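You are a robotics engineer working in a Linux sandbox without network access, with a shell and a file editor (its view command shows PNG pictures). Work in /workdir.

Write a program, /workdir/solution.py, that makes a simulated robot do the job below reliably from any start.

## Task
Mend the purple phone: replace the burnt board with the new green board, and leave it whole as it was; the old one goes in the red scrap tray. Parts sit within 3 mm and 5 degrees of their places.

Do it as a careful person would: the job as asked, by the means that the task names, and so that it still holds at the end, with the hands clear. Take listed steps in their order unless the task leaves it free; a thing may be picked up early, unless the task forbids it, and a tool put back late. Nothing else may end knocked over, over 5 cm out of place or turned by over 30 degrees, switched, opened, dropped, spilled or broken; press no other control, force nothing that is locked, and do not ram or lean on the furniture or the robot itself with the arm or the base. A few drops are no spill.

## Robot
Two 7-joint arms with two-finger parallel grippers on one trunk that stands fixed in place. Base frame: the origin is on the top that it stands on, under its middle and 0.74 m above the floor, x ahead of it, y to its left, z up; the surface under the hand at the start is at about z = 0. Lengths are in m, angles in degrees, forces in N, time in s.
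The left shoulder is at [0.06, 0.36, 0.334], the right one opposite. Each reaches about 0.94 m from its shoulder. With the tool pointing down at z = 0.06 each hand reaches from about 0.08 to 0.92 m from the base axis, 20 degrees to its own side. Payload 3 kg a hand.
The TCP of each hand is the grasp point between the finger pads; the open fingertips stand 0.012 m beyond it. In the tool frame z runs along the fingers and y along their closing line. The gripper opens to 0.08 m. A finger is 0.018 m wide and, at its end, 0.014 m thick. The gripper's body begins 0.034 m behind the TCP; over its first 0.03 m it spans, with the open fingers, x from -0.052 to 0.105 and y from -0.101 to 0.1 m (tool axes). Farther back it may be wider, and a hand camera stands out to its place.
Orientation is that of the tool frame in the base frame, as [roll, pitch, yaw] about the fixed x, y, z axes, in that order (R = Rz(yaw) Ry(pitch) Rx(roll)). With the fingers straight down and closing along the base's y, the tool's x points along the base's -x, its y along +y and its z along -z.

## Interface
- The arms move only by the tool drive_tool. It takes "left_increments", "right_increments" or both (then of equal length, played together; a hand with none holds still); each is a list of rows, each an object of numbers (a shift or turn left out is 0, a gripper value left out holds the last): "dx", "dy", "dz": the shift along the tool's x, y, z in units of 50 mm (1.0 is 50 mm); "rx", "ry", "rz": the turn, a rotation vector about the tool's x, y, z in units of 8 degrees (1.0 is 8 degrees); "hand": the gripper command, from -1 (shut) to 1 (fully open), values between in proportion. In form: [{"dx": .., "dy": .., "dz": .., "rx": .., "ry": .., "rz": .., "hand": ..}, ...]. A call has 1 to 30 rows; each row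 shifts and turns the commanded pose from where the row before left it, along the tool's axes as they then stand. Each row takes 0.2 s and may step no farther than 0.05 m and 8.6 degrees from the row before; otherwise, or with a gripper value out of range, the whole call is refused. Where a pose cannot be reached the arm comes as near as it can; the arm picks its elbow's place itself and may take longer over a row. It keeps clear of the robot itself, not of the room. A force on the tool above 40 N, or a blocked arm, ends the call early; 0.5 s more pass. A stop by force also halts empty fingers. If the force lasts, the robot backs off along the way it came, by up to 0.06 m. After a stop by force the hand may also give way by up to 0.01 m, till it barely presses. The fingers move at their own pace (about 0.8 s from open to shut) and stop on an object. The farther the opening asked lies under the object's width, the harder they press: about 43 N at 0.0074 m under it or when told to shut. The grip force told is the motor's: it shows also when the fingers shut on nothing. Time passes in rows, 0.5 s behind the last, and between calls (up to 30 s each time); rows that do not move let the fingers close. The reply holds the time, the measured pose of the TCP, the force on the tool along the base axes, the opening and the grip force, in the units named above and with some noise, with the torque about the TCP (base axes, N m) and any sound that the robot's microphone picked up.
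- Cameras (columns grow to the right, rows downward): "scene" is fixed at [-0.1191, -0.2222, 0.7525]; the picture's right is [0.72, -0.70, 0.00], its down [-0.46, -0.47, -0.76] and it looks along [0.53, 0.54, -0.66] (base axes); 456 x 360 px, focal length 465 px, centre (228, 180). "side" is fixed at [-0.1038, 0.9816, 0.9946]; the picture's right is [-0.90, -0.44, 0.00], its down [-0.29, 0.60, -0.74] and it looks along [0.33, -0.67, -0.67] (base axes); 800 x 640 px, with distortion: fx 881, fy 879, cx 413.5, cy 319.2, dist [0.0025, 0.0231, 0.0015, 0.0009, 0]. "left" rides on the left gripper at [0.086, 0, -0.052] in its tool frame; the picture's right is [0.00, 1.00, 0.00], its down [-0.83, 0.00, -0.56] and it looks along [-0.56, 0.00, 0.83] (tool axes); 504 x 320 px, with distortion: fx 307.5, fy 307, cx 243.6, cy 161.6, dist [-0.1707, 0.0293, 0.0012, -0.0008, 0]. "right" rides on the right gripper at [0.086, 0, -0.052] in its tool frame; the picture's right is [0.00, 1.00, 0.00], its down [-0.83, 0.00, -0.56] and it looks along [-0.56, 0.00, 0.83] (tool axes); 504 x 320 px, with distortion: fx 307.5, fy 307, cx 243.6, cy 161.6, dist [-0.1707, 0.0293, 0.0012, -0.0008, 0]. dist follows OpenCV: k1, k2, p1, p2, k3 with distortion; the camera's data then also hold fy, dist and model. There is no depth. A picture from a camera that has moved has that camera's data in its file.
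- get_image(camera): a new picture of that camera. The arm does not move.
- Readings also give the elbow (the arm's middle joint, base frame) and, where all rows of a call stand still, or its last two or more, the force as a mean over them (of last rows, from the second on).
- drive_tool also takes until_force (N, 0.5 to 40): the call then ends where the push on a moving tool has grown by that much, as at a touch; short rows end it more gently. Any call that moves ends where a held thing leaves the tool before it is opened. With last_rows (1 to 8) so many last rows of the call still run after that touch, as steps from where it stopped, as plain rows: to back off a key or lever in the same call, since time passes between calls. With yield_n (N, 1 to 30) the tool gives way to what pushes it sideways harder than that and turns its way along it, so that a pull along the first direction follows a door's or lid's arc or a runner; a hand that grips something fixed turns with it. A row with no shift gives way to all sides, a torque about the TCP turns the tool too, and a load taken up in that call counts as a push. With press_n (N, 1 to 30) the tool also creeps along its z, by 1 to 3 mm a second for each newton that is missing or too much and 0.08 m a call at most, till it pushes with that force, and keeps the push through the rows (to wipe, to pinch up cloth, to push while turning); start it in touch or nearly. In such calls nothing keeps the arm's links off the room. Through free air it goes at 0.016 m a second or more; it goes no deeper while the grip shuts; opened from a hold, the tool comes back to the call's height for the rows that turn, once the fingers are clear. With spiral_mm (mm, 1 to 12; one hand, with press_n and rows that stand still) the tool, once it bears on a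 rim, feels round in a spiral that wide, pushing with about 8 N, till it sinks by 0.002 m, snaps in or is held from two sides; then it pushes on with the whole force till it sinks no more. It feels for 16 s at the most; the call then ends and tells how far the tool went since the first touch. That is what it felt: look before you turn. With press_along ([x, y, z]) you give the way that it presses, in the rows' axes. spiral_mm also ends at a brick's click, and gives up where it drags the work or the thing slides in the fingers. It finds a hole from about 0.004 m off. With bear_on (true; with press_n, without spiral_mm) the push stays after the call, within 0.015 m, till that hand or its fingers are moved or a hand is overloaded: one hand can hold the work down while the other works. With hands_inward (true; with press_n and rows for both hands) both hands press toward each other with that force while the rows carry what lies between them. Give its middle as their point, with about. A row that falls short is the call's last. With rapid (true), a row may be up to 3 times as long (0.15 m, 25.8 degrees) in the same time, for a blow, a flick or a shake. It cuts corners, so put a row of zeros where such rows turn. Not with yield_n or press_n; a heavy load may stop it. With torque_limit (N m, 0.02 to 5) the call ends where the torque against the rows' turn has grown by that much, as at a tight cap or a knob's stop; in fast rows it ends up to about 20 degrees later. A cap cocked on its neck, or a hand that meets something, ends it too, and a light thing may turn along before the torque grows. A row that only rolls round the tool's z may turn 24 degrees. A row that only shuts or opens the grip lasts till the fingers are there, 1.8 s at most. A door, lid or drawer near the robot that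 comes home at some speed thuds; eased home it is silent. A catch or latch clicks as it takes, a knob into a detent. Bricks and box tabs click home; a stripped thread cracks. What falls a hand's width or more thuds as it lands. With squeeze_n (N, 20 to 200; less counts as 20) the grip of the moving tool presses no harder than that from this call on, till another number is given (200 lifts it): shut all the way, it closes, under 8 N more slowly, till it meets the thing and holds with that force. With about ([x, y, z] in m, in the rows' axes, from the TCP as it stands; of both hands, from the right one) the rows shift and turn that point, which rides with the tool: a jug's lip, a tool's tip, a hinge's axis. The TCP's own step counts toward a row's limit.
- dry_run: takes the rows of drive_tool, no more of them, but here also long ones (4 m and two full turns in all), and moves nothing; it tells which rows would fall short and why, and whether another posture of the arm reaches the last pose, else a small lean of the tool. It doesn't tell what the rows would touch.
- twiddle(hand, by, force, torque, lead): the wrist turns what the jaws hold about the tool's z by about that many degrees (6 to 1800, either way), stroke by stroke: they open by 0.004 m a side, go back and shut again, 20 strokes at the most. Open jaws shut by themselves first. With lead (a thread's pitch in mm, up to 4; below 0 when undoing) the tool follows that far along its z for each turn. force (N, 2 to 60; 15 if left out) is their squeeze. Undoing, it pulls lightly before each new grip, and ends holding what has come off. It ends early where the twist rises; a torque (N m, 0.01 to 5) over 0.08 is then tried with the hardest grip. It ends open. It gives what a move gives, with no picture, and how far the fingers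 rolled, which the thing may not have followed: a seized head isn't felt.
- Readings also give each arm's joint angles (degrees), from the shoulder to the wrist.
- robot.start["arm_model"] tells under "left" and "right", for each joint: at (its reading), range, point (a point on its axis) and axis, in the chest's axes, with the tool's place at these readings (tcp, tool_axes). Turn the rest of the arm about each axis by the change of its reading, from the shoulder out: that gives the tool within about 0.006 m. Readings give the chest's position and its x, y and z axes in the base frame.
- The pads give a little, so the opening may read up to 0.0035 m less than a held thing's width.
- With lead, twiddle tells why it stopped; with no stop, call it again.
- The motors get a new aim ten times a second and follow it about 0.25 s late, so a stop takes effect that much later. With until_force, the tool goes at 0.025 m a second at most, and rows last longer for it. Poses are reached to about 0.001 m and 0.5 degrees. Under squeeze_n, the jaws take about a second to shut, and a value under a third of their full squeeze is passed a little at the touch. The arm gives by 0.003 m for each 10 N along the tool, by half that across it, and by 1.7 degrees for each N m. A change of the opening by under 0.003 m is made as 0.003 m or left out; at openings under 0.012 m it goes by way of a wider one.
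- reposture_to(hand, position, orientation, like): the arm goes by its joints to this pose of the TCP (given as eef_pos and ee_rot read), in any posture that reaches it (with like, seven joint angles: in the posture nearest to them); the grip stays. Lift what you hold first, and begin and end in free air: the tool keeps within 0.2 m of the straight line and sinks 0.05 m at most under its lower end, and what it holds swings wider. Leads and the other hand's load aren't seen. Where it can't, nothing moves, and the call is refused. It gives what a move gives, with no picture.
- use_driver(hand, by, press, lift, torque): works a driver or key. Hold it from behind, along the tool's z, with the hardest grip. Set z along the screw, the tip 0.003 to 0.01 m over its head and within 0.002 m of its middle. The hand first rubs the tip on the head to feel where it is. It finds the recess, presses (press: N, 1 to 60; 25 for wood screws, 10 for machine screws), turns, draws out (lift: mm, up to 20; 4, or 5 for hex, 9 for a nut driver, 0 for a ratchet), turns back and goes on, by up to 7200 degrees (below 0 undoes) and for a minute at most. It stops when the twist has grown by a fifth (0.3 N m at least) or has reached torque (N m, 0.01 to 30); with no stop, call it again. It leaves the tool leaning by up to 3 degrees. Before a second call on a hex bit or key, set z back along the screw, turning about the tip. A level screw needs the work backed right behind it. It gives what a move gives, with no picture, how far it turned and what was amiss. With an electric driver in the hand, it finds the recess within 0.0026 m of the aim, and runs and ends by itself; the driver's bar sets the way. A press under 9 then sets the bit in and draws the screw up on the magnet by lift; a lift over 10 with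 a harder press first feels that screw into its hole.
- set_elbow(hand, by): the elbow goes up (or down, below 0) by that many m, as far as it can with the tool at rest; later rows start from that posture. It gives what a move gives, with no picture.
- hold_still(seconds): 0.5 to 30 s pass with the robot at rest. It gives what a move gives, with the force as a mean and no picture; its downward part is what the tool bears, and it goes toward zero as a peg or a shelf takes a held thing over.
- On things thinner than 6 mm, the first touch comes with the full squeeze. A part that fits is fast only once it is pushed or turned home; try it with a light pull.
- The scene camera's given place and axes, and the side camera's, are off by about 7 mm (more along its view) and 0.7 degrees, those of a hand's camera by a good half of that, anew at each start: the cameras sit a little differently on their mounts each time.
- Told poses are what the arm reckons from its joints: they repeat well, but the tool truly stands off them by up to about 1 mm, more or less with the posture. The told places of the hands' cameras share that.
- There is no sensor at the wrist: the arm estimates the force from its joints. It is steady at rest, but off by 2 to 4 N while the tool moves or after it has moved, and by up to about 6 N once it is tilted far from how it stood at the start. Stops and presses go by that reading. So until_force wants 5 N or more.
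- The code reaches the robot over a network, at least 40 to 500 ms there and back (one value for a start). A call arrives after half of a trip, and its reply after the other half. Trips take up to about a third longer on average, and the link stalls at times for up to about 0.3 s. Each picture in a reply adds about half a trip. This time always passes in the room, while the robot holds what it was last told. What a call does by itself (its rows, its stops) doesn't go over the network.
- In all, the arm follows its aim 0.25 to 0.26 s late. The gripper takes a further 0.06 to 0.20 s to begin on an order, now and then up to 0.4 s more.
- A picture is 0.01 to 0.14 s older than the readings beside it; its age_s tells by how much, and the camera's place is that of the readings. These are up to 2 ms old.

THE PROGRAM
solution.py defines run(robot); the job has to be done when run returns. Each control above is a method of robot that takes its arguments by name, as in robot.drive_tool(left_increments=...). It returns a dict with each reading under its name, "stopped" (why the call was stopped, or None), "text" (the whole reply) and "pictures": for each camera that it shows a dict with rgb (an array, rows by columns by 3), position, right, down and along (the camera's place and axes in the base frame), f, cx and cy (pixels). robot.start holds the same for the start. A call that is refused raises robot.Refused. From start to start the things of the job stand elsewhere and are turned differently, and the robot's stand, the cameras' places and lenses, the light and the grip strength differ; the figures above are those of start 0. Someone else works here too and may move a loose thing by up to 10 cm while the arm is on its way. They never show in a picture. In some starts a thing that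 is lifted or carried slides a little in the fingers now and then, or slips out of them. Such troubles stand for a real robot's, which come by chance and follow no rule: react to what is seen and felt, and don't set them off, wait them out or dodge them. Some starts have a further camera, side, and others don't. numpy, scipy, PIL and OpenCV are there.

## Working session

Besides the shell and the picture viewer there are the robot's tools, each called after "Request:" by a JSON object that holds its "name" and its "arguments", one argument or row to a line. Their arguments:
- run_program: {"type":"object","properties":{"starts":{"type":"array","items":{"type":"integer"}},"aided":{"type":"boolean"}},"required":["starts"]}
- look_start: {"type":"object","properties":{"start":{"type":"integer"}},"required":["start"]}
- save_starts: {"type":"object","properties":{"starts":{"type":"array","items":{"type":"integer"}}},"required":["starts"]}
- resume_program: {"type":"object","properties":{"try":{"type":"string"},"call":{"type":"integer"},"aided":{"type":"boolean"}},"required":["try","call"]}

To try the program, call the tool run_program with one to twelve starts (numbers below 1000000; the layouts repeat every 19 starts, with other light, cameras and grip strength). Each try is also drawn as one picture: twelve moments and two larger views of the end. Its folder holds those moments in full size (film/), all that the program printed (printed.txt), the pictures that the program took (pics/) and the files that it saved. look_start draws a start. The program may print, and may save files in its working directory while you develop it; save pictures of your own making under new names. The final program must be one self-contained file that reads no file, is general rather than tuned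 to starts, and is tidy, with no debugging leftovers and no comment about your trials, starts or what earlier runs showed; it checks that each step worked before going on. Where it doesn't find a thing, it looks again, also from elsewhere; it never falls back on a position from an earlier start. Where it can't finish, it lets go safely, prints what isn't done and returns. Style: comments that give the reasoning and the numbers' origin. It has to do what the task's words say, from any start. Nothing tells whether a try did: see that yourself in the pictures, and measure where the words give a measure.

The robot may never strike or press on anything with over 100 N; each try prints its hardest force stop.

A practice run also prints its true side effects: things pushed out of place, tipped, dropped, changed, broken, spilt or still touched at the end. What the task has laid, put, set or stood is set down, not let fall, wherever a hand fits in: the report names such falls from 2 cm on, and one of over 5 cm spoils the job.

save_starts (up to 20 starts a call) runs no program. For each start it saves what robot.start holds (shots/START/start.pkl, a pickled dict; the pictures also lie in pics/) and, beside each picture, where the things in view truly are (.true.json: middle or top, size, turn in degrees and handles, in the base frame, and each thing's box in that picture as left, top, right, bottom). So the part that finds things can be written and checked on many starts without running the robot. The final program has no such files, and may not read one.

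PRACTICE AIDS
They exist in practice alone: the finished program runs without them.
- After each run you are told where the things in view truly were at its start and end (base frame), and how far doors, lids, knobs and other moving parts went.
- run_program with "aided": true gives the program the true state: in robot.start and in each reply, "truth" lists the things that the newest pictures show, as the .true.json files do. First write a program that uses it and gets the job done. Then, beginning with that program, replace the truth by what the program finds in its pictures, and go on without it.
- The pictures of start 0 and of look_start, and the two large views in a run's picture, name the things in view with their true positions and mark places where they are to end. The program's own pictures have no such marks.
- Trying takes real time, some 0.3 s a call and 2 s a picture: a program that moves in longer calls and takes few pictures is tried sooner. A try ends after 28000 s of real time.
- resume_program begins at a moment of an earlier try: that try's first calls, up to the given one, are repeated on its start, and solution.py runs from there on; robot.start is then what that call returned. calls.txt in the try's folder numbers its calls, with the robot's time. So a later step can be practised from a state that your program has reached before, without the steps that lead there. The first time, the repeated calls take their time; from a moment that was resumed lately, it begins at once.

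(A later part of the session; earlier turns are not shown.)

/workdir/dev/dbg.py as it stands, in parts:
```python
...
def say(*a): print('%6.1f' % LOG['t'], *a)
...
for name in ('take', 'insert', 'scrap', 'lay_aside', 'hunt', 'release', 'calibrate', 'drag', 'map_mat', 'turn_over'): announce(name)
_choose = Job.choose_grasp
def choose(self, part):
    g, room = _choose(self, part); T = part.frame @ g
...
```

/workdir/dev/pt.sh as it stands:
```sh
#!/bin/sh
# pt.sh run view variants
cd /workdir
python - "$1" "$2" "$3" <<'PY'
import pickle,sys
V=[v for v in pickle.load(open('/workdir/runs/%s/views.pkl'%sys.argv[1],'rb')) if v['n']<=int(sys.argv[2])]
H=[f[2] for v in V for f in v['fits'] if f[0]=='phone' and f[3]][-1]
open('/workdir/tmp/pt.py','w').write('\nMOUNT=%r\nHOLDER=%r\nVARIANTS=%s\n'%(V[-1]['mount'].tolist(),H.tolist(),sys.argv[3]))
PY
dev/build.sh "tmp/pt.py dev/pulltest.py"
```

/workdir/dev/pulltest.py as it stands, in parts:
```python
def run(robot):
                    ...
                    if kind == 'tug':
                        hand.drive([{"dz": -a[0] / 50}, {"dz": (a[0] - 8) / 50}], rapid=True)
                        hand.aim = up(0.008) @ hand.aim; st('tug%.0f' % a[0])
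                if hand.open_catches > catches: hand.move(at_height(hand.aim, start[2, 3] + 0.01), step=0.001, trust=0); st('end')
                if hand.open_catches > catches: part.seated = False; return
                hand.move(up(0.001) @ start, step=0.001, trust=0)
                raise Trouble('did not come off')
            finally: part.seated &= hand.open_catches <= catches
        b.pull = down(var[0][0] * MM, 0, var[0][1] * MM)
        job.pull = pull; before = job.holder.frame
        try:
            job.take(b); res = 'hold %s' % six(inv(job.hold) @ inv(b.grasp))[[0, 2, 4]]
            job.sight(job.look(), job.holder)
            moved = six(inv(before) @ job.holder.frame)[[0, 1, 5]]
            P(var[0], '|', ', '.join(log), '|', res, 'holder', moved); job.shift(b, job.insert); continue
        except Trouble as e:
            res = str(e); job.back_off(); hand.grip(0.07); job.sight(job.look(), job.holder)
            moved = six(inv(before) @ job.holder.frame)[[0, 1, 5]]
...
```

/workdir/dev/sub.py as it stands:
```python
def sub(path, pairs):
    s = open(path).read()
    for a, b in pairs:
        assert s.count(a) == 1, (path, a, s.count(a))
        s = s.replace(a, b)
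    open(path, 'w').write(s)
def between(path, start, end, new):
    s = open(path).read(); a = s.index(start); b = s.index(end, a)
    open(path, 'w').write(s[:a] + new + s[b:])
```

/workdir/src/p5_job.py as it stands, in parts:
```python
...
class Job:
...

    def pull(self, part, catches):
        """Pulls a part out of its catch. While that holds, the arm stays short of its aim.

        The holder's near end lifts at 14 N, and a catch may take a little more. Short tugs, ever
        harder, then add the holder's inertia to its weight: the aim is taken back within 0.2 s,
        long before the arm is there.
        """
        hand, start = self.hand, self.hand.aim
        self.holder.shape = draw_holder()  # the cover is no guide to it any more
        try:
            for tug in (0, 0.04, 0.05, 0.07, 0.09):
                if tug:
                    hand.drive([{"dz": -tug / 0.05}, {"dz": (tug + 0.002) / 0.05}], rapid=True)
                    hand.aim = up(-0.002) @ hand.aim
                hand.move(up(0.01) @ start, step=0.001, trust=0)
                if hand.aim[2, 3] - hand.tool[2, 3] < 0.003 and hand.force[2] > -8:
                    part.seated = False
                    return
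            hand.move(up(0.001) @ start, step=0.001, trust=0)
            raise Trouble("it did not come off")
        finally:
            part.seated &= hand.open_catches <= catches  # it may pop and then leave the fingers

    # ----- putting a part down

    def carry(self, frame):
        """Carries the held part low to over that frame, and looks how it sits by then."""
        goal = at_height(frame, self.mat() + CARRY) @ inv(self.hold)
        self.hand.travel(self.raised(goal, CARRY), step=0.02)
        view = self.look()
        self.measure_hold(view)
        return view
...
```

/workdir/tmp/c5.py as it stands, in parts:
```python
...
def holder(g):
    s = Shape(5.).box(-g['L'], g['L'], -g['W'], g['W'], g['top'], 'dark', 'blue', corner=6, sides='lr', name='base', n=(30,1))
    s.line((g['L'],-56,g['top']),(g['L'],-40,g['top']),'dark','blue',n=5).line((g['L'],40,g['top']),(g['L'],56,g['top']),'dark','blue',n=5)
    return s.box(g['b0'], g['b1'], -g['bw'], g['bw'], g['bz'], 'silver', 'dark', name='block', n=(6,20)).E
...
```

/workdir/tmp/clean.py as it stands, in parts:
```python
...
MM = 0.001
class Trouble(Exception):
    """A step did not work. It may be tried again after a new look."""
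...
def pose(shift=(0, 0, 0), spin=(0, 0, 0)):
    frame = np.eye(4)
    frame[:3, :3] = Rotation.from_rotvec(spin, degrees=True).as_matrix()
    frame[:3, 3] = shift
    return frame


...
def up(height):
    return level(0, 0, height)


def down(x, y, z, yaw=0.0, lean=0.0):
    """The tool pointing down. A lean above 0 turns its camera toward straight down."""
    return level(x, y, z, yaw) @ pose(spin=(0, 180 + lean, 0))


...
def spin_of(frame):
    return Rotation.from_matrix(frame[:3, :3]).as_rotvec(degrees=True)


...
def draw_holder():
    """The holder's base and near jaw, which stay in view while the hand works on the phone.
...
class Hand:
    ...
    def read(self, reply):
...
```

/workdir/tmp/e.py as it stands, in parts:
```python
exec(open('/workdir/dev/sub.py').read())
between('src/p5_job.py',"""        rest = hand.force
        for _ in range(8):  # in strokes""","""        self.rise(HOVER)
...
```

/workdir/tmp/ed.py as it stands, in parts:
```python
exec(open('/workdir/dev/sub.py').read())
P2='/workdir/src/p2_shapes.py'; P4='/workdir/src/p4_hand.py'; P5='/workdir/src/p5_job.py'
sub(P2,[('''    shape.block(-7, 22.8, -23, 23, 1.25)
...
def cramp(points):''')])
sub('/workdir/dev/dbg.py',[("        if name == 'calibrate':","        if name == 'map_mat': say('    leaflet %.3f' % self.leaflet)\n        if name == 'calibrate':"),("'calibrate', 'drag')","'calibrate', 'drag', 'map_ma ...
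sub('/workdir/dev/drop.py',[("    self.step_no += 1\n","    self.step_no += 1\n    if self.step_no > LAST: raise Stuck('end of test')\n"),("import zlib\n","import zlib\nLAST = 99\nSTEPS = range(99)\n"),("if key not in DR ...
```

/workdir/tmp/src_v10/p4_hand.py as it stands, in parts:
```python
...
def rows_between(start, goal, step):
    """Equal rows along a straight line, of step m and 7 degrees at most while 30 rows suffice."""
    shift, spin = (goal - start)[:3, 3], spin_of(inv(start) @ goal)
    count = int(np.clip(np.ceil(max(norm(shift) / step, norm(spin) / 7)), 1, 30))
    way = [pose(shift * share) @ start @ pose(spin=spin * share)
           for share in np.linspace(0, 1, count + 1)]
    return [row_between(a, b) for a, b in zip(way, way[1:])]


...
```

```bash
cd /workdir && python - <<'E'
exec(open('dev/sub.py').read())
P='src/p5_job.py'
between(P,'    def pull(self, part, catches):','    # ----- putting a part down','''    def pull(self, part, catches):
        """Pulls a part out of its catch. While that holds, the arm stays short of its aim.

        An aim 4.5 mm up pulls with 14 N, at which the holder's near end would begin to lift. A
        catch may take more than that, but it lets go when the part is also rocked from side to
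        side. Only if that fails does the holder's whole weight have to serve.
        """
        hand, start = self.hand, self.hand.aim
        self.holder.shape = draw_holder()  # the cover is no guide to it any more
        try:
            for lift, roll in itertools.product((0.0045, 0.01), (0, 1.5, -1.5, 2.5, -2.5)):
                hand.move(up(lift) @ start @ pose(spin=(roll, 0, 0)), step=0.001, trust=0)
                if hand.aim[2, 3] - hand.tool[2, 3] < 0.002 and hand.force[2] > -7:
                    part.seated = False
                    return
            hand.move(up(0.001) @ start, step=0.001, trust=0)
            raise Trouble("it did not come off")
        finally:
            part.seated &= hand.open_catches <= catches  # it may pop and then leave the fingers

''')
sub('dev/dbg.py',[("_choose = Job.choose_grasp\n","""_pull = Job.pull
def pull(self, part, catches):
    h = self.hand; log = []; z0 = h.aim[2, 3]; mv = h.move
    def move(*a, **k):
        r = mv(*a, **k); log.append('%.1f/%.0f%s' % ((h.tool[2, 3]-z0)/MM, h.force[2], '*' * (h.open_catches > catches))); return r
    h.move = move
    try: _pull(self, part, catches)
    finally:
        del h.move; say('    pull', part.name, ' '.join(log))
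Job.pull = pull
_choose = Job.choose_grasp
""")])
P='dev/pulltest.py'
s=open(P).read()
s=s.replace("        job.pull = pull;","        ")
s=s.replace("        b.pull = down(var[0][0] * MM, 0, var[0][1] * MM)\n         before","        b.pull = down(var[0][0] * MM, 0, var[0][1] * MM); before")
open('dev/pulltest2.py','w').write(s)
E
sed 's/pulltest.py/pulltest2.py/' dev/pt.sh > dev/pt2.sh; chmod +x dev/pt2.sh; grep -n "before =" dev/pulltest2.py; dev/pt2.sh 070_start456 50 '[((0,13.6),),((0,14.2),),((1.5,13.6),),((-1.5,13.6),)]*2'
```

```text
32:        b.pull = down(var[0][0] * MM, 0, var[0][1] * MM); before = job.holder.frame
1633 tmp/clean.py
```

Request:
{"name": "resume_program", "arguments": {
  "try": "070_start456",
  "call": 223,
  "aided": true
}}

```text
start 456: the program ran to its end; ended at 678 s after 270 calls; force stops 1, the hardest at 42 N; side effects: none; picture: runs/079_start456/film.png
truly, at the start (base frame, m): new green board middle [0.239, 0.234, 0.016], turned -79.0 degrees; purple back cover middle [0.325, 0.1, 0.035], turned -90.0 degrees; scrap top [0.38, 0.255, 0.004], turned -90.0 degrees; leaflet middle [0.582, 0.171, 0.133], turned -93.0 degrees; clamped phone middle [0.329, 0.1, 0.019], turned -90.0 degrees; red scrap tray middle [0.38, 0.255, 0.01], turned -90.0 degrees; green battery cell middle [0.362, -0.305, 0.013], turned -90.0 degrees; green battery cell middle [0.324, -0.305, 0.013], turned -90.0 degrees; port board rest middle [0.237, 0.234, 0.007], turned -79.0 degrees; white cell rest middle [0.305, -0.305, 0.003], turned -90.0 degrees; green battery cell middle [0.286, -0.305, 0.013], turned -90.0 degrees
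truly, at the end (base frame, m): new green board middle [0.239, 0.234, 0.016], turned -79.0 degrees; white speaker bar middle [0.27, -0.021, 0.002], turned -90.0 degrees; silver battery pack middle [0.39, -0.019, 0.003], turned -90.0 degrees; black aerial cover middle [0.315, -0.019, 0.004], turned -90.0 degrees; purple back cover middle [0.384, -0.115, 0.005], turned -90.0 degrees; burnt board middle [0.279, 0.099, 0.034], turned -89.0 degrees; scrap top [0.38, 0.255, 0.004], turned -90.0 degrees; clamped phone middle [0.327, 0.099, 0.019], turned -89.0 degrees; port board rest middle [0.237, 0.234, 0.007], turned -79.0 degrees; red scrap tray middle [0.38, 0.255, 0.01], turned -90.0 degrees; leaflet middle [0.582, 0.171, 0.133], turned -93.0 degrees
(0, 13.6) |  | hold [ 0.6  0.4 -0. ] holder [-0.2  0.2  0.3]
(0, 14.2) |  | hold [ 0.1  0.3 -0. ] holder [-0.2  0.   0.2]
490 s: LIMIT ['pull', 'pull']
(1.5, 13.6) |  | it left the fingers holder [-0.9  1.6 -1.1]
(-1.5, 13.6) |  | hold [-1.1  0.2 -0.1] holder [-0.4 -0.3 -0. ]
(0, 13.6) |  | hold [-0.5  0.2 -0.1] holder [-0.1 -0.5  0.2]
(0, 14.2) |  | hold [-0.2  0.8 -0.1] holder [-0.4 -0.5  0.3]
(1.5, 13.6) |  | hold [ 1.6  0.2 -0.1] holder [-0.3 -0.6  0.3]
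(-1.5, 13.6) |  | hold [-1.   0.4 -0.2] holder [-0.7 -0.5  0.1]
```

```bash
cd /workdir && grep " pull " runs/079_start456/log.txt
```

```text
 411.7     pull burnt board 0.2/-9 4.4/-1*
 450.5     pull burnt board 0.0/-12 4.5/0*
 490.3     pull burnt board 0.2/-8 0.5/-10 1.0/-9 1.8/-8
 508.4     pull burnt board 0.0/-12 0.2/-13 4.7/-2*
 544.7     pull burnt board 0.0/-12 5.0/-2*
 582.1     pull burnt board -0.1/-10 5.3/-0*
 619.1     pull burnt board 0.1/-10 4.4/0*
 654.8     pull burnt board 0.3/-11 5.3/-0*
```

```bash
cd /workdir && python - <<'E'
exec(open('dev/sub.py').read())
sub('src/p4_hand.py',[('''    """Equal rows along a straight line, of step m and 7 degrees at most while 30 rows suffice."""
    shift, spin = (goal - start)[:3, 3], spin_of(inv(start) @ goal)
    count = int(np.clip(np.ceil(max(norm(shift) / step, norm(spin) / 7)), 1, 30))
''','''    """Equal rows along a straight line, 30 at most.

    Each goes step m at most, and turns by 0.7 degrees for each mm of step, 7 degrees at most.
    """
    shift, spin = (goal - start)[:3, 3], spin_of(inv(start) @ goal)
    count = int(np.clip(np.ceil(max(norm(shift) / step, norm(spin) / min(700 * step, 7))), 1, 30))
''')])
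E
dev/l2.sh 079_start456 470 495 220; dev/pt.sh 070_start456 50 '[((0,13.6),("go",1),("go",1,1.5,0,0),("go",1,-1.5,0,0),("go",2,-1.5,0,0),("go",2,1.5,0,0),("go",3,1.5,0,0),("go",3,-1.5,0,0),("go",4,-1.5,0,0),("go",4,1.5,0,0),("go",6,1.5,0,0),("go",6,-1.5,0,0)),((1.5,13.6),("go",5.5),("go",5.5,1.5,0,0),("go",5.5,-1.5,0,0)),((0,13.6),("go",10),("go",10,1.5,0,0),("go",10,-1.5,0,0))]*3'
```

```text
 472.4 #14 insert/press_home see burnt board 0.84 [273.7 99.2 31.4 yaw 0.2 tilt 0.0] T ([0.28, 0.099, 0.034], 0.0, 0)
 472.4 TAKE burnt board
LIMIT ['pull', 'pull']
 490.3 stop: the force on the tool passed its limit at 42 N (the reading [275.4 99.7 49.9 yaw 0.4 tilt 1.9] F [2.3 1.8 2.3] gap 0.0255
 490.3 pull burnt board 0.2/-8 0.5/-10 1.0/-9 1.8/-8
 494.3 TAKE burnt board
1636 tmp/clean.py
```

Request:
{"name": "resume_program", "arguments": {
  "try": "070_start456",
  "call": 223,
  "aided": true
}}

```text
start 456: the program ran to its end; ended at 823 s after 381 calls; force stops 0; side effects: none; picture: runs/080_start456/film.png
truly, at the start (base frame, m): new green board middle [0.239, 0.234, 0.016], turned -79.0 degrees; purple back cover middle [0.325, 0.1, 0.035], turned -90.0 degrees; scrap top [0.38, 0.255, 0.004], turned -90.0 degrees; leaflet middle [0.582, 0.171, 0.133], turned -93.0 degrees; clamped phone middle [0.329, 0.1, 0.019], turned -90.0 degrees; red scrap tray middle [0.38, 0.255, 0.01], turned -90.0 degrees; green battery cell middle [0.362, -0.305, 0.013], turned -90.0 degrees; green battery cell middle [0.324, -0.305, 0.013], turned -90.0 degrees; port board rest middle [0.237, 0.234, 0.007], turned -79.0 degrees; white cell rest middle [0.305, -0.305, 0.003], turned -90.0 degrees; green battery cell middle [0.286, -0.305, 0.013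], turned -90.0 degrees
truly, at the end (base frame, m): new green board middle [0.239, 0.234, 0.016], turned -79.0 degrees; white speaker bar middle [0.27, -0.021, 0.002], turned -90.0 degrees; silver battery pack middle [0.39, -0.019, 0.003], turned -90.0 degrees; black aerial cover middle [0.315, -0.019, 0.004], turned -90.0 degrees; purple back cover middle [0.384, -0.115, 0.005], turned -90.0 degrees; burnt board middle [0.276, 0.1, 0.034], turned -90.0 degrees; scrap top [0.38, 0.255, 0.004], turned -90.0 degrees; clamped phone middle [0.324, 0.1, 0.019], turned -90.0 degrees; port board rest middle [0.237, 0.234, 0.007], turned -79.0 degrees; red scrap tray middle [0.38, 0.255, 0.01], turned -90.0 degrees; leaflet middle [0.582, 0.171, 0.133], turned -93.0 degrees
(0, 13.6) | go[1] 0.3/-2, go[1, 1.5, 0, 0] 0.3/-3, go[1, -1.5, 0, 0] 0.6/-3, go[2, -1.5, 0, 0] 0.6/-7, go[2, 1.5, 0, 0] 0.8/-5, go[3, 1.5, 0, 0] 0.8/-7, go[3, -1.5, 0, 0] 1.0/-7, go[4, -1.5, 0, 0] 3.4/-0 POP, end 9.6/-1 POP | hold [ 0.7  0.7 -0.2] holder [-0.5 -0.   0.5]
(1.5, 13.6) | go[5.5] 0.4/-12, go[5.5, 1.5, 0, 0] 6.0/-1 POP, end 10.1/-2 POP | hold [ 1.4  0.6 -0.2] holder [ 0.1  0.6 -0.1]
(0, 13.6) | go[10] 5.5/-15, go[10, 1.5, 0, 0] 10.5/-2 POP, end 9.7/-1 POP | hold [0. 0. 0.] holder [-1.   0.3  0.2]
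509 s: burnt board: it has to be gripped anew
(0, 13.6) | go[1] 0.2/-0, go[1, 1.5, 0, 0] 0.3/-1, go[1, -1.5, 0, 0] 0.5/-1, go[2, -1.5, 0, 0] 0.5/-1, go[2, 1.5, 0, 0] 0.6/-1, go[3, 1.5, 0, 0] 0.7/-4, go[3, -1.5, 0, 0] 1.0/-4, go[4, -1.5, 0, 0] 1.0/-7, go[4, 1.5, 0, 0] 1.5/-7, go[6, 1.5, 0, 0] 6.1/-1 POP, end 9.6/-2 POP | hold [ 0.8  0.7 -0.1] holder [-0.2 -0.2  0.3]
(1.5, 13.6) | go[5.5] 0.0/-12, go[5.5, 1.5, 0, 0] 4.6/1 POP, end 8.7/-1 POP | hold [ 2.1  0.5 -0.2] holder [-0.6 -0.1  0.3]
(0, 13.6) | go[10] 5.5/-16, go[10, 1.5, 0, 0] 10.2/-2 POP, end 9.7/-2 POP | hold [ 0.3  0.  -2.9] holder [-0.7  0.4 -0.2]
(0, 13.6) | go[1] 0.2/-3, go[1, 1.5, 0, 0] 0.3/-4, go[1, -1.5, 0, 0] 0.4/-4, go[2, -1.5, 0, 0] 0.5/-6, go[2, 1.5, 0, 0] 0.9/-6, go[3, 1.5, 0, 0] 3.5/-0 POP, end 10.8/-0 POP | hold [ 1.   0.5 -0. ] holder [ 0.  -0.4  0.1]
(1.5, 13.6) | go[5.5] 0.3/-13, go[5.5, 1.5, 0, 0] 5.5/-1 POP, end 10.1/-2 POP | hold [ 1.6  0.5 -0.2] holder [-0.3  0.4 -0. ]
(0, 13.6) | go[10] 5.8/-16, go[10, 1.5, 0, 0] 10.1/-2 POP, end 9.8/-2 POP | hold [ 0.1  0.3 -2.7] holder [-0.7  0.4  0. ]
```

```bash
cd /workdir; wc -l src/*.py; cat dev/build.sh; grep -n "def pull" -A70 src/p5_job.py src/p4_hand.py | head -150
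```

```text
   85 src/p1_frames.py
  224 src/p2_shapes.py
  340 src/p3_vision.py
  222 src/p4_hand.py
  763 src/p5_job.py
 1634 total
#!/bin/sh
cd /workdir
python - <<'PY'
import re,glob
s='\n\n\n'.join(open(f).read().strip('\n') for f in sorted(glob.glob('/workdir/src/p*.py')))+'\n'
open('/workdir/tmp/clean.py','w').write(s)
PY
if [ "$1" = clean ]; then cp tmp/clean.py solution.py; else cat tmp/clean.py dev/dbg.py $1 > solution.py; fi
python -m py_compile solution.py && wc -l tmp/clean.py
src/p5_job.py:443:    def pull(self, part, catches):
src/p5_job.py-444-        """Pulls a part out of its catch. While that holds, the arm stays short of its aim.
src/p5_job.py-445-
src/p5_job.py-446-        An aim 4.5 mm up pulls with 14 N, at which the holder's near end would begin to lift. A
src/p5_job.py-447-        catch may take more than that, but it lets go when the part is also rocked from side to
src/p5_job.py-448-        side. Only if that fails does the holder's whole weight have to serve.
src/p5_job.py-449-        """
src/p5_job.py-450-        hand, start = self.hand, self.hand.aim
src/p5_job.py-451-        self.holder.shape = draw_holder()  # the cover is no guide to it any more
src/p5_job.py-452-        try:
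src/p5_job.py-453-            for lift, roll in itertools.product((0.0045, 0.01), (0, 1.5, -1.5, 2.5, -2.5)):
src/p5_job.py-454-                hand.move(up(lift) @ start @ pose(spin=(roll, 0, 0)), step=0.001, trust=0)
src/p5_job.py-455-                if hand.aim[2, 3] - hand.tool[2, 3] < 0.002 and hand.force[2] > -7:
src/p5_job.py-456-                    part.seated = False
src/p5_job.py-457-                    return
src/p5_job.py-458-            hand.move(up(0.001) @ start, step=0.001, trust=0)
src/p5_job.py-459-            raise Trouble("it did not come off")
src/p5_job.py-460-        finally:
src/p5_job.py-461-            part.seated &= hand.open_catches <= catches  # it may pop and then leave the fingers
src/p5_job.py-462-
src/p5_job.py-463-    # ----- putting a part down
src/p5_job.py-464-
src/p5_job.py-465-    def carry(self, frame):
src/p5_job.py-466-        """Carries the held part low to over that frame, and looks how it sits by then."""
src/p5_job.py-467-        goal = at_height(frame, self.mat() + CARRY) @ inv(self.hold)
src/p5_job.py-468-        self.hand.travel(self.raised(goal, CARRY), step=0.02)
src/p5_job.py-469-        view = self.look()
src/p5_job.py-470-        self.measure_hold(view)
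src/p5_job.py-471-        return view
src/p5_job.py-472-
src/p5_job.py-473-    def release(self, room):
src/p5_job.py-474-        """Opens to room more than the held part's width, and rises."""
src/p5_job.py-475-        hand, part, width = self.hand, self.held, self.hand.gap + MM
src/p5_job.py-476-        part.frame, self.held = hand.tool @ self.hold, None
src/p5_job.py-477-        hand.grip(width + 0.006)  # the first step frees it without a jerk
src/p5_job.py-478-        if room > 0.006:
src/p5_job.py-479-            hand.grip(width + room)
src/p5_job.py-480-        hand.aim = hand.tool
src/p5_job.py-481-        self.rise(HOVER)
src/p5_job.py-482-
src/p5_job.py-483-    def set_down(self, frame, room):
src/p5_job.py-484-        """Lowers the held part till it touches at that frame, lets go, and sees where it lies."""
src/p5_job.py-485-        part = self.held
src/p5_job.py-486-        self.hand.lower(frame @ inv(self.hold), 0.005)
src/p5_job.py-487-        self.release(room)
src/p5_job.py-488-        part.frame = frame
src/p5_job.py-489-        self.sight(self.look(), part)
src/p5_job.py-490-
src/p5_job.py-491-    def free_spot(self, part, wish, grasp):
src/p5_job.py-492-        """The bare mat nearest to the place wished for that has room for the part and the hand.
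src/p5_job.py-493-
src/p5_job.py-494-        The hand has to fit in with the grasp that brings the part, and with the part's own.
src/p5_job.py-495-        """
src/p5_job.py-496-        hands = np.vstack([apply(each, hand_points(part.width(each), 0.015))
src/p5_job.py-497-                           for each in (grasp, part.grasp)])
src/p5_job.py-498-        hands[:, 2] = np.maximum(hands[:, 2], MM)  # the mat itself is no obstacle
src/p5_job.py-499-        empty = np.ones_like(self.bare)
src/p5_job.py-500-        for other in self.placed():
src/p5_job.py-501-            x, y, _ = np.moveaxis(apply(inv(other.frame), self.plan), -1, 0)
src/p5_job.py-502-            for x0, x1, y0, y1, _ in other.shape.blocks if other is not part else ():
src/p5_job.py-503-                empty[(x0 < x) & (x < x1) & (y0 < y) & (y < y1)] = 0
src/p5_job.py-504-        reach = np.max(hands[:, 0] - hands[:, 2] / SLOPE)
src/p5_job.py-505-        free = self.plan[..., 0] + reach < self.leaflet - 0.015
src/p5_job.py-506-        # Within 0.27 m of its shoulder the left hand can't point down, nor the right one turn.
src/p5_job.py-507-        free &= norm(self.plan[..., :2] - SHOULDERS[1], axis=-1) > 0.28
src/p5_job.py-508-        x0, x1, _, y1 = part.shape.bounds()
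src/p5_job.py-509-        # An open finger stands out by 0.022 m.
src/p5_job.py-510-        for area, margins in ((self.bare, (0.005, 0.005)), (empty, (0.024, 0.03))):
src/p5_job.py-511-            cells = 2 * (np.add((max(-x0, x1), y1), margins) // CELL).astype(int) + 1
src/p5_job.py-512-            free &= cv2.erode(area, np.ones(cells, np.uint8), borderValue=0) > 0
src/p5_job.py-513-        spots = self.plan[free]
```

```bash
cd /workdir; cat src/p5_job.py | sed -n 1,445p
```

```text
# ------------------------------------------------------------------------------------------- job

CARRY = 0.044  # a carried part's underside: 4 mm over the whole phone, and under 5 cm over the mat
HOVER = 0.052  # the empty hand's lowest point: 12 mm over the phone
SUPPORTS = (0.0, 0.0135, 0.034)  # the mat, the board's rest or the holder's base, the open phone
GRIP = 40  # N; the pull that frees a part is borne by the pads' friction alone
WIDEST = 0.07  # the fingers open to 0.08 m
MOVED = 0.11  # someone may move a thing by 0.1 m
CELL = 0.005  # the grain of the plan of the mat
SLOPE = 1.4  # the leaflet behind the mat leans back at 54 degrees
MEETING = (0.38, 0.0, 0.19)  # here both hands can lie level and point at each other

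# Poses (x, y, z, yaw, lean) that together show the bench between the robot and the leaflet.
SURVEY = ((0.35, 0.12, 0.32, 0, 35), (0.30, 0.22, 0.24, 0, 30), (0.33, -0.04, 0.24, 0, 25))
# Two lower poses round a place, from which even the speaker is 14 px wide. Their rays cross at 25
# degrees, and both show 0.14 by 0.2 m.
SEARCH_LOOKS = ((0.025, -0.035, 0.11, 0, 25), (-0.01, 0.035, 0.11, 0, 10))
SEARCH_PLACES = list(itertools.product((0.18, 0.29, 0.40), (-0.18, -0.05, 0.08, 0.21, 0.34)))
# Poses over the phone that differ enough to tell the camera's shifts from its turns.
CALIBRATION = ((-0.03, 0, 0.13, 0, 0), (0.03, 0, 0.12, 0, 25),
               (-0.03, 0, 0.09, -30, 0), (-0.03, 0, 0.09, 30, 0))


class Thing:
    def __init__(self, name, shape):
        self.name, self.shape = name, shape
        self.frame = None  # where it was last seen

    def sole(self):
        """Points spread over its underside."""
        x0, x1, y0, y1 = self.shape.bounds()
        return grid(np.linspace(x0, x1, 7), np.linspace(y0, y1, 7), 0).reshape(-1, 3)


class Part(Thing):
    """A part of the phone. These numbers are given in mm:

    home: its seat's x and z in the holder's frame.
    spot: where it is best laid aside, as x from the robot and y from the holder.
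    grasp, pull: the TCP's x and z in its own frame, for putting it in and for pulling it out. At
    z = 13.6 the fingertips end 1.2 mm above its underside, and so above the phone's rim.
    """

    def __init__(self, name, shape, home, spot, grasp=(0, 13.6), pull=None):
        super().__init__(name, shape)
        self.face = shape  # shape is the side that it turns up
        self.spot, self.home = np.multiply(spot, MM), level(home[0] * MM, 0, home[1] * MM)
        self.grasp, self.pull = (down(x * MM, 0, z * MM) for x, z in (grasp, pull or grasp))
        self.seated = True

    def middle(self):
        """The middle of its top."""
        x0, x1, _, _ = self.shape.bounds()
        return np.array([(x0 + x1) / 2, 0, self.shape.top])

    def crest(self):
        """Where to drag it: its middle or, from a lean of 10 degrees on, by its raised edge.

        On the slope itself the fingertips would slide off.
        """
        x0, x1, _, y1 = self.shape.bounds()
        half = np.maximum(np.array([(x1 - x0) / 2, y1]) - 0.006, 0)  # the tips then overhang it
        return self.middle() + np.r_[half * np.clip(6 * self.frame[2, :2], -1, 1), 0]

    def width(self, grasp):
        x0, x1, y0, y1, _ = self.shape.blocks[0]
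        return y1 - y0 if abs(grasp[1, 1]) > 0.7 else x1 - x0

    def grasps(self):
        """Ways to grip it, as (cost, kind, grasp): its own grasp turned, leaned, rolled and slid.

        A turn by 90 degrees grips it by its ends. Each departure from its own grasp costs about
        as much as a millimetre of bite. Grasps of one kind need the same reach of the arm.
        """
        x0, x1, *_ = self.shape.blocks[0]
        for turn, lean, roll, slide in itertools.product(
                (0, 180, 90, 270), (0, 15, 25, -15), (0, 12, -12), (0, 5, -5, 18, -18)):
            width = self.width(level(0, 0, 0, turn))
            if width < WIDEST:
                x = (x0 + x1) / 2 if turn % 180 else self.grasp[0, 3]
                z = self.grasp[2, 3] - TIP - width / 2 * np.sin(np.radians(abs(roll)))
                tips = level(x, 0, z, turn) @ pose((slide * MM, 0, 0), (roll, 0, 0))
                cost = (turn != 0) + (turn == 270) + abs(lean) / 40 + abs(roll) / 12
                cost += min(abs(slide) / 7, 1)
                yield cost, (turn, lean), tips @ down(0, 0, 0, 0, lean) @ up(-TIP)

    def bite(self, grasp):
        """How deep, in mm, the worse of the two pads holds it, as a mean over its best 5 mm."""
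        x0, x1, y0, y1, top = self.shape.blocks[0]
        sides = np.array([1, -1]) * (self.width(grasp) / 2 - 2 * MM)
        x, y, z = apply(grasp, grid(np.arange(-9, 10) * MM, sides, TIP)).T
        depth = np.clip(top - z, 0, top) * ((x0 < x) & (x < x1) & (y0 < y) & (y < y1))
        return np.sort(depth)[:, -5:].mean(1).min() / MM


class Job:
    def __init__(self, robot):
        self.robot, self.hand, self.helper = robot, Hand(robot, "right"), Hand(robot, "left")
        self.told_mount = inv(self.hand.tool) @ camera_frame(robot.start["pictures"]["right"])
        self.mount = self.told_mount
        self.survey = []  # the first wide views
        self.plan = self.bare = None  # points on the bench, and which of them show bare mat
        self.leaflet = np.inf  # the x of its foot
        self.held, self.hold = None, None  # the part in the hand, and its frame in the tool's
        self.hold_seen = False  # whether the last picture bore that frame out
        self.failed = []  # the tool's poses in grasps that did not work, since the last that did

        self.holder = Thing("phone", draw_phone())
        self.tray = Thing("scrap tray", draw_tray())
        self.rest = Thing("board's rest", draw_rest())
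        # The spots leave room round each part, and no part is carried over another.
        self.cover = Part("back cover", draw_cover(), (0, 30), (385, -215))
        # The pads are twice as wide as the speaker, so they grip it off its middle: clear of the
        # battery's guides when pulling, and clear of the board's blocks when putting it in.
        self.covering = [
            self.cover,
            Part("aerial", draw_aerial(), (-49.5, 31), (315, -122), (0, 14)),
            Part("battery", draw_battery(), (-6, 32), (392, -122), (0, 13.3)),
            Part("speaker", draw_speaker(), (-43.4, 32), (268, -120), (4, 13.5), (-2.5, 13.2))]
        self.old = Part("burnt board", draw_board("brown", "gold", "black"), (-51, 31), (200, 0))
        self.new = Part("new board", draw_board("green", "silver", "silver"), (-51, 31), (200, 0))
        self.new.seated = False
        self.parts = self.covering + [self.old, self.new]

    # ----- looking

    def look(self):
        picture = self.hand.call("get_image", camera="right")["pictures"]["right"]
        tool = camera_frame(picture) @ inv(self.told_mount)
        return View(picture, tool, self.hand.gap, self.mount)

    def look_from(self, place):
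        self.hand.travel(place)
        return self.look()

    def mat(self):
        """The mat's height as the arm reckons it."""
        return 0.0 if self.holder.frame is None else self.holder.frame[2, 3]

    def seat(self, part):
        return self.holder.frame @ part.home

    def note(self, thing, frame):
        """Notes where a thing is. The holder is a surer guide to seated parts than their edges."""
        thing.frame = frame
        for part in self.parts:
            if part.seated and thing is self.holder:
                part.frame = self.seat(part)

    def placed(self):
        """All things whose place is known."""
        things = [self.holder, self.tray, self.rest] + self.parts
        return [thing for thing in things if thing.frame is not None]

    def accept(self, view, thing, fits, least):
        """Takes the best fit that has the thing's colour as its frame, if it agrees well enough."""
        for frame, score in sorted(fits, key=score_of, reverse=True):
            mistaken = thing is self.old and colour_fits(view, self.new.shape, frame)
            mistaken |= frame[0, 3] > self.leaflet  # the leaflet has pictures of the parts
            if score >= least and colour_fits(view, thing.shape, frame) and not mistaken:
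                self.note(thing, frame)
                return score
        return 0.0

    def see(self, view, thing, least=0.0):
        """Measures a thing where it is expected. Returns the agreement, or 0 if it is not there."""
        fit = track(view, thing.shape, thing.frame, LYING)
        return self.accept(view, thing, [fit], max(thing.shape.fair, least))

    def sight(self, view, thing):
        """Finds a thing that may have been moved: in this view, or else from elsewhere."""
        score = self.see(view, thing)
        if score < SURE:
            fits = level_fits([view], thing.shape, thing.frame, MOVED)
            if not self.accept(view, thing, fits, max(SURE, score + 0.1)) and not score:
                self.hunt(thing)

    def search(self, thing):
        """Yields places, each with two views: the thing's last place, then ever farther ones."""
        x, y = SURVEY[0][:2] if thing.frame is None else thing.frame[:2, 3]
        places = [(np.clip(x, 0.18, 0.40), y)]  # farther out, the hand would meet the leaflet
        places += sorted(SEARCH_PLACES, key=lambda place: np.hypot(place[0] - x, place[1] - y))
        self.hand.untangle()
        if not self.held:
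            self.hand.grip(0.08)  # takes the fingers out of the picture's middle
        for x, y in places:
            back = max(0.24 - x, 0)  # the hand has no room nearer, but leaning looks 3 mm a degree
            looks = [level(x + back, y) @ down(*look) @ pose(spin=(0, back / 0.003, 0))
                     for look in SEARCH_LOOKS]
            if self.hand.reaches(*looks):
                yield level(x, y, self.mat()), [self.look_from(look) for look in looks]

    def hunt(self, thing):
        """Finds a thing that is not where it was.

        A fair fit is used only if no good one shows from the five nearest places. Farther off than
        a move and a bounce could take the thing, the fit has to be sure.
        """
        best, side, last = 0.0, thing.shape, thing.frame
        for count, (place, views) in enumerate(self.search(thing), 1):
            if isinstance(thing, Part):
                for other in (self.holder, self.tray):  # what went wrong may have shifted them
                    self.see(views[0], other, SURE)
                sides = fallen_fits(views, thing.face, [up(z) @ place for z in SUPPORTS], MOVED)
            else:
                sides = [(side, level_fits(views, side, place, MOVED))]
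            for shape, fits in sides:
                thing.shape = shape
                fits = [(frame, score) for frame, score in fits if self.borne(thing, frame)
                        and (score >= SURE or last is None or close_to(frame, last, 0.2, 181))]
                score = self.accept(views[0], thing, fits, max(best, FAIR))
                if score:
                    best, side = score, shape
            thing.shape = side
            if best >= GOOD or (best and count >= 5):
                return
        if not best:
            raise Stuck(f"the {thing.name} was not found")

    def borne(self, thing, frame):
        """Whether a thing could lie there: on something known, or on the rest if that was moved.

        A part also has to stand out from what is known, as a jaw looks like the speaker's back.
        """
        gap = self.clearance(apply(frame, thing.sole()), thing)
        if not isinstance(thing, Part):
            return gap < 0.006
        top = apply(frame, np.array([[thing.middle()[0], 0, thing.shape.blocks[0][4]]]))
        return gap < 0.006 + SUPPORTS[1] * (thing is self.new) and self.clearance(top, thing) > MM

    def measure_hold(self, view):
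        """Sees how the held part sits in the fingers, where it may have slid or swung."""
        part = self.held
        part.frame = view.tool @ self.hold
        fits = [track(view, part.shape, part.frame, HELD)]
        if fits[0][1] < SURE:
            frame, score = track(view, part.shape, part.frame, ASKEW)
            fits.append((frame, score - 0.1))
        self.hold_seen = self.accept(view, part, fits, part.shape.fair) > 0
        self.hold = inv(view.tool) @ part.frame

    # ----- getting ready

    def get_ready(self):
        """Moves the left hand aside, calibrates the right camera and finds the three things."""
        self.helper.travel(down(*PARKED[0] * self.helper.mirror))
        self.hand.settle(*READY)
        self.survey = [self.look_from(down(*place)) for place in SURVEY]
        self.set_mount(mount_from_fingers(self.survey, self.told_mount))
        self.find(self.holder)
        self.calibrate()
        self.map_mat()
        self.find(self.tray)
        self.find(self.new, SUPPORTS[1])
        if self.new.frame[2, 3] > self.mat() + SUPPORTS[1] / 2:
            self.rest.frame = at_height(self.new.frame, self.mat())

    def set_mount(self, mount):
        self.mount = mount
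        for view in self.survey:
            view.set_mount(mount)

    def map_mat(self):
        """Notes where the first views show bare mat, and where the leaflet stands behind it.

        The leaflet's foot is taken from a strip right of the holder, where nothing else stands.
        """
        self.plan = grid(np.arange(0.14, 0.56, CELL), np.arange(-0.35, 0.4, CELL), self.mat())
        blue = np.any([view.shows(self.plan) & has_hue(view.colours(self.plan), COLOURS["blue"])
                       for view in self.survey], 0)
        self.bare = cv2.medianBlur(blue.astype(np.uint8), 3)  # drops the mat's printed lines
        beside = np.abs(self.plan[0, :, 1] - self.holder.frame[1, 3] + 0.14) < 0.07
        ends = (self.plan[..., 0] * self.bare).max(0)[beside]
        self.leaflet = max(np.percentile(ends, 10), self.holder.frame[0, 3] + 0.11)

    def find(self, thing, height=0.0):
        for view, place in zip(self.survey, SURVEY):
            around = level(place[0] - 0.04, place[1], self.mat() + height)
            if self.accept(view, thing, level_fits([view], thing.shape, around, place[2]), GOOD):
                return
        self.hunt(thing)

    def calibrate(self):
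        holder = self.holder
        for _ in range(3):
            views = [self.look_from(holder.frame @ down(*place)) for place in CALIBRATION]
            mount, frame, score = mount_from_phone(views, self.mount, holder.shape, holder.frame)
            if score >= SURE and colour_fits(views[0], self.cover.shape, frame @ self.cover.home):
                self.set_mount(mount)
                self.note(holder, frame)
                return
            self.hunt(holder)
        raise Stuck("the phone could not be measured")

    # ----- taking a part

    def take(self, part):
        """Grips a part wherever it is, and lifts it to the carrying height."""
        hand = self.hand
        for _ in range(5):
            grasp = self.approach(part)
            if grasp is not None:
                break
        else:
            raise Trouble("it does not stay where it was seen")
        catches = hand.open_catches
        hand.grip(part.width(grasp) - 0.02, squeeze_n=GRIP)
        if not -0.003 < hand.gap - part.width(grasp) < 0.004:  # the pads give by about 1 mm
            self.failed.append(hand.tool)
            raise Trouble(f"the fingers closed to {hand.gap / MM:.0f} mm")
        hand.held_gap = hand.gap
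        self.held, self.hold, self.failed = part, inv(grasp), []
        if self.in_seat(part):
            self.pull(part, catches)
        else:
            hand.move(up(max(self.mat() + CARRY - part.frame[2, 3], 0.008)) @ hand.aim, step=0.01)
        self.rise(CARRY)
        self.measure_hold(self.look())

    def in_seat(self, part):
        return part.seated or close_to(part.frame, self.seat(part), 0.003, 5)

    def approach(self, part):
        """Brings the open fingers round a part. Returns the grasp, or None for another go."""
        hand = self.hand
        guide = self.holder if part.seated else part
        grasp, room = self.choose_grasp(part)
        hand.grip(part.width(grasp) + room if room else 0.08)
        view = self.look_from(self.above(part.frame @ grasp))
        self.sight(view, guide)
        if self.over_tray(part):
            self.sight(view, self.tray)

        grasp, room = self.choose_grasp(part)
        goal = part.frame @ grasp
        if not close_to(hand.tool, self.above(goal), 0.008, 10):
            return None
        if not room:
            self.drag(part, goal)
            self.hunt(part)
            return None
        if abs(hand.gap - part.width(grasp) - room) > 0.003:  # the gripper's least step
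            hand.grip(part.width(grasp) + room)
        for back, step in ((0.012, 0.004), (0.005, 0.002), (0, 0.001)):  # ever more slowly
            if hand.move(goal @ up(-back), step=step, trust=0.8, until_force=8):
                grasp = grasp @ up((inv(goal) @ hand.tool)[2, 3])  # a touch ended it higher up
                break

        # The fingers may hide most of a loose part; the opening on it then tells if it is there.
        seen = self.see(self.look(), guide)
        deep = close_to(hand.tool, goal, 0.002, 3)
        ready = (seen and deep) if part.seated else (deep or part.bite(grasp) > 2)
        if ready and close_to(hand.tool, part.frame @ grasp, 0.002, 3):
            return grasp
        self.failed.append(goal)
        raise Trouble("the fingers did not get round it")

    def raised(self, tool, height):
        """That pose of the tool, raised if need be till the whole hand is so high over the mat."""
        lowest = apply(tool, hand_points(0.06, 0.02))[:, 2].min()
        return up(max(self.mat() + height - lowest, 0)) @ tool

    def above(self, goal):
        return self.raised(goal @ up(-0.02), HOVER)

    def rise(self, height):
        self.hand.rise(self.raised(self.hand.tool, height)[2, 3])

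    def clearance(self, points, without=None):
        """How far the lowest of these points stays above all that is known to lie under it."""
        least = np.min(points[:, 2] - np.maximum(self.mat(), SLOPE * (points[:, 0] - self.leaflet)))
        for thing in self.placed():
            x, y, z = apply(inv(thing.frame), points).T
            for x0, x1, y0, y1, top in thing.shape.blocks if thing is not without else ():
                least = np.min(z[(x0 < x) & (x < x1) & (y0 < y) & (y < y1)] - top, initial=least)
        return least

    def choose_grasp(self, part):
        """The best grasp that the arm reaches, and the room by which the fingers open for it.

        Each is raised till the hand clears its surroundings, and must then still bite 2.5 mm deep.
        If none does, the room is 0 and the grasp is the place of the shut fingers on the part.
        """
        choices = [(-9, "pull", part.pull, 0.015)] if self.in_seat(part) else []
        for (cost, kind, grasp), room in itertools.product(part.grasps(), (0.015, 0.007)):
            points = hand_points(part.width(grasp), room)
            for _ in range(3):
                tool = part.frame @ grasp
                clear = self.clearance(apply(tool, points))
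                if clear > 0.3 * MM or part.bite(grasp) < 2.5:
                    break
                grasp = grasp @ up(clear - 0.7 * MM)
            if clear > 0.3 * MM and part.bite(grasp) > 2.5:
                cost += abs(yaw_of(tool)) / 120 + tilt_of(tool) / 50 + (room < 0.01)
                cost += cramp(apply(tool, WRIST)) / 0.04 + 2 * wrist_at_limit(tool)
                cost += sum(close_to(tool, other, 0.012, 35) for other in self.failed)
                cost -= 0.5 * close_to(tool, self.hand.tool, 0.07, 8)  # no dithering between two
                choices.append((cost - min(part.bite(grasp), 3.5), kind, grasp, room))
        for yaw in (0, 90):
            tool = down(*apply(part.frame, part.crest()), yaw)
            tool = up(-self.clearance(apply(tool, hand_points(0, 0)))) @ tool
            choices.append((9, yaw, inv(part.frame) @ tool, 0))
        best = {}
        for _, kind, grasp, room in sorted(choices, key=lambda choice: choice[0]):
            best.setdefault(kind, (grasp, room))
        # At the very end of its reach beside the left arm's base, the right arm tends to stick.
        for leeway, (grasp, room) in itertools.product((0.015, 0), best.values()):
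            goal = part.frame @ grasp
            if self.hand.reaches(self.above(goal), goal, toward_left_base(goal, leeway)):
                return grasp, room
        raise Stuck(f"the {part.name} is out of reach")

    def drag(self, part, touch):
        """Slides a part that leaves the fingers no room into the open, under their shut tips."""
        way = self.way_out(part, touch)
        self.hand.grip(0.0)
        self.hand.lower(touch, 0.008)
        self.hand.stroke(way[:2] * min(1.25, 0.04 / norm(way)))  # the part lags a little
        self.rise(HOVER)

    def way_out(self, part, touch):
        """The shortest slide past everything after which the part lies flat and can be gripped.

        Brushing past does no harm, so the part counts a little smaller on its way. A millimetre of
        overlap weighs as much as 20 mm of way there, and twice that at the end.
        """
        floor = self.mat() + 0.004 * self.over_tray(part)
        flat = level(*part.frame[:2, 3], floor, yaw_of(part.frame))
        fingers = apply(part.grasp, hand_points(part.width(part.grasp), 0.015))
        gripped = apply(flat, np.r_[part.sole(), fingers])
        sliding = np.r_[apply(part.frame, 0.85 * part.sole()), apply(touch, hand_points(0, 0))]

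        def cost(way):
            passing = (sliding + np.linspace(0, way, 9)[1:, None]).reshape(-1, 3)
            gaps = [self.clearance(points, part) for points in (passing, gripped + way)]
            return norm(way) - np.minimum(gaps, 0) @ (20, 40)

        ways = [distance * level(0, 0, 0, yaw)[:3, 0]
                for distance in np.arange(0.015, 0.13, 0.015) for yaw in range(0, 360, 15)]
        return min(ways, key=cost)

    def pull(self, part, catches):
        """Pulls a part out of its catch. While that holds, the arm stays short of its aim.
```

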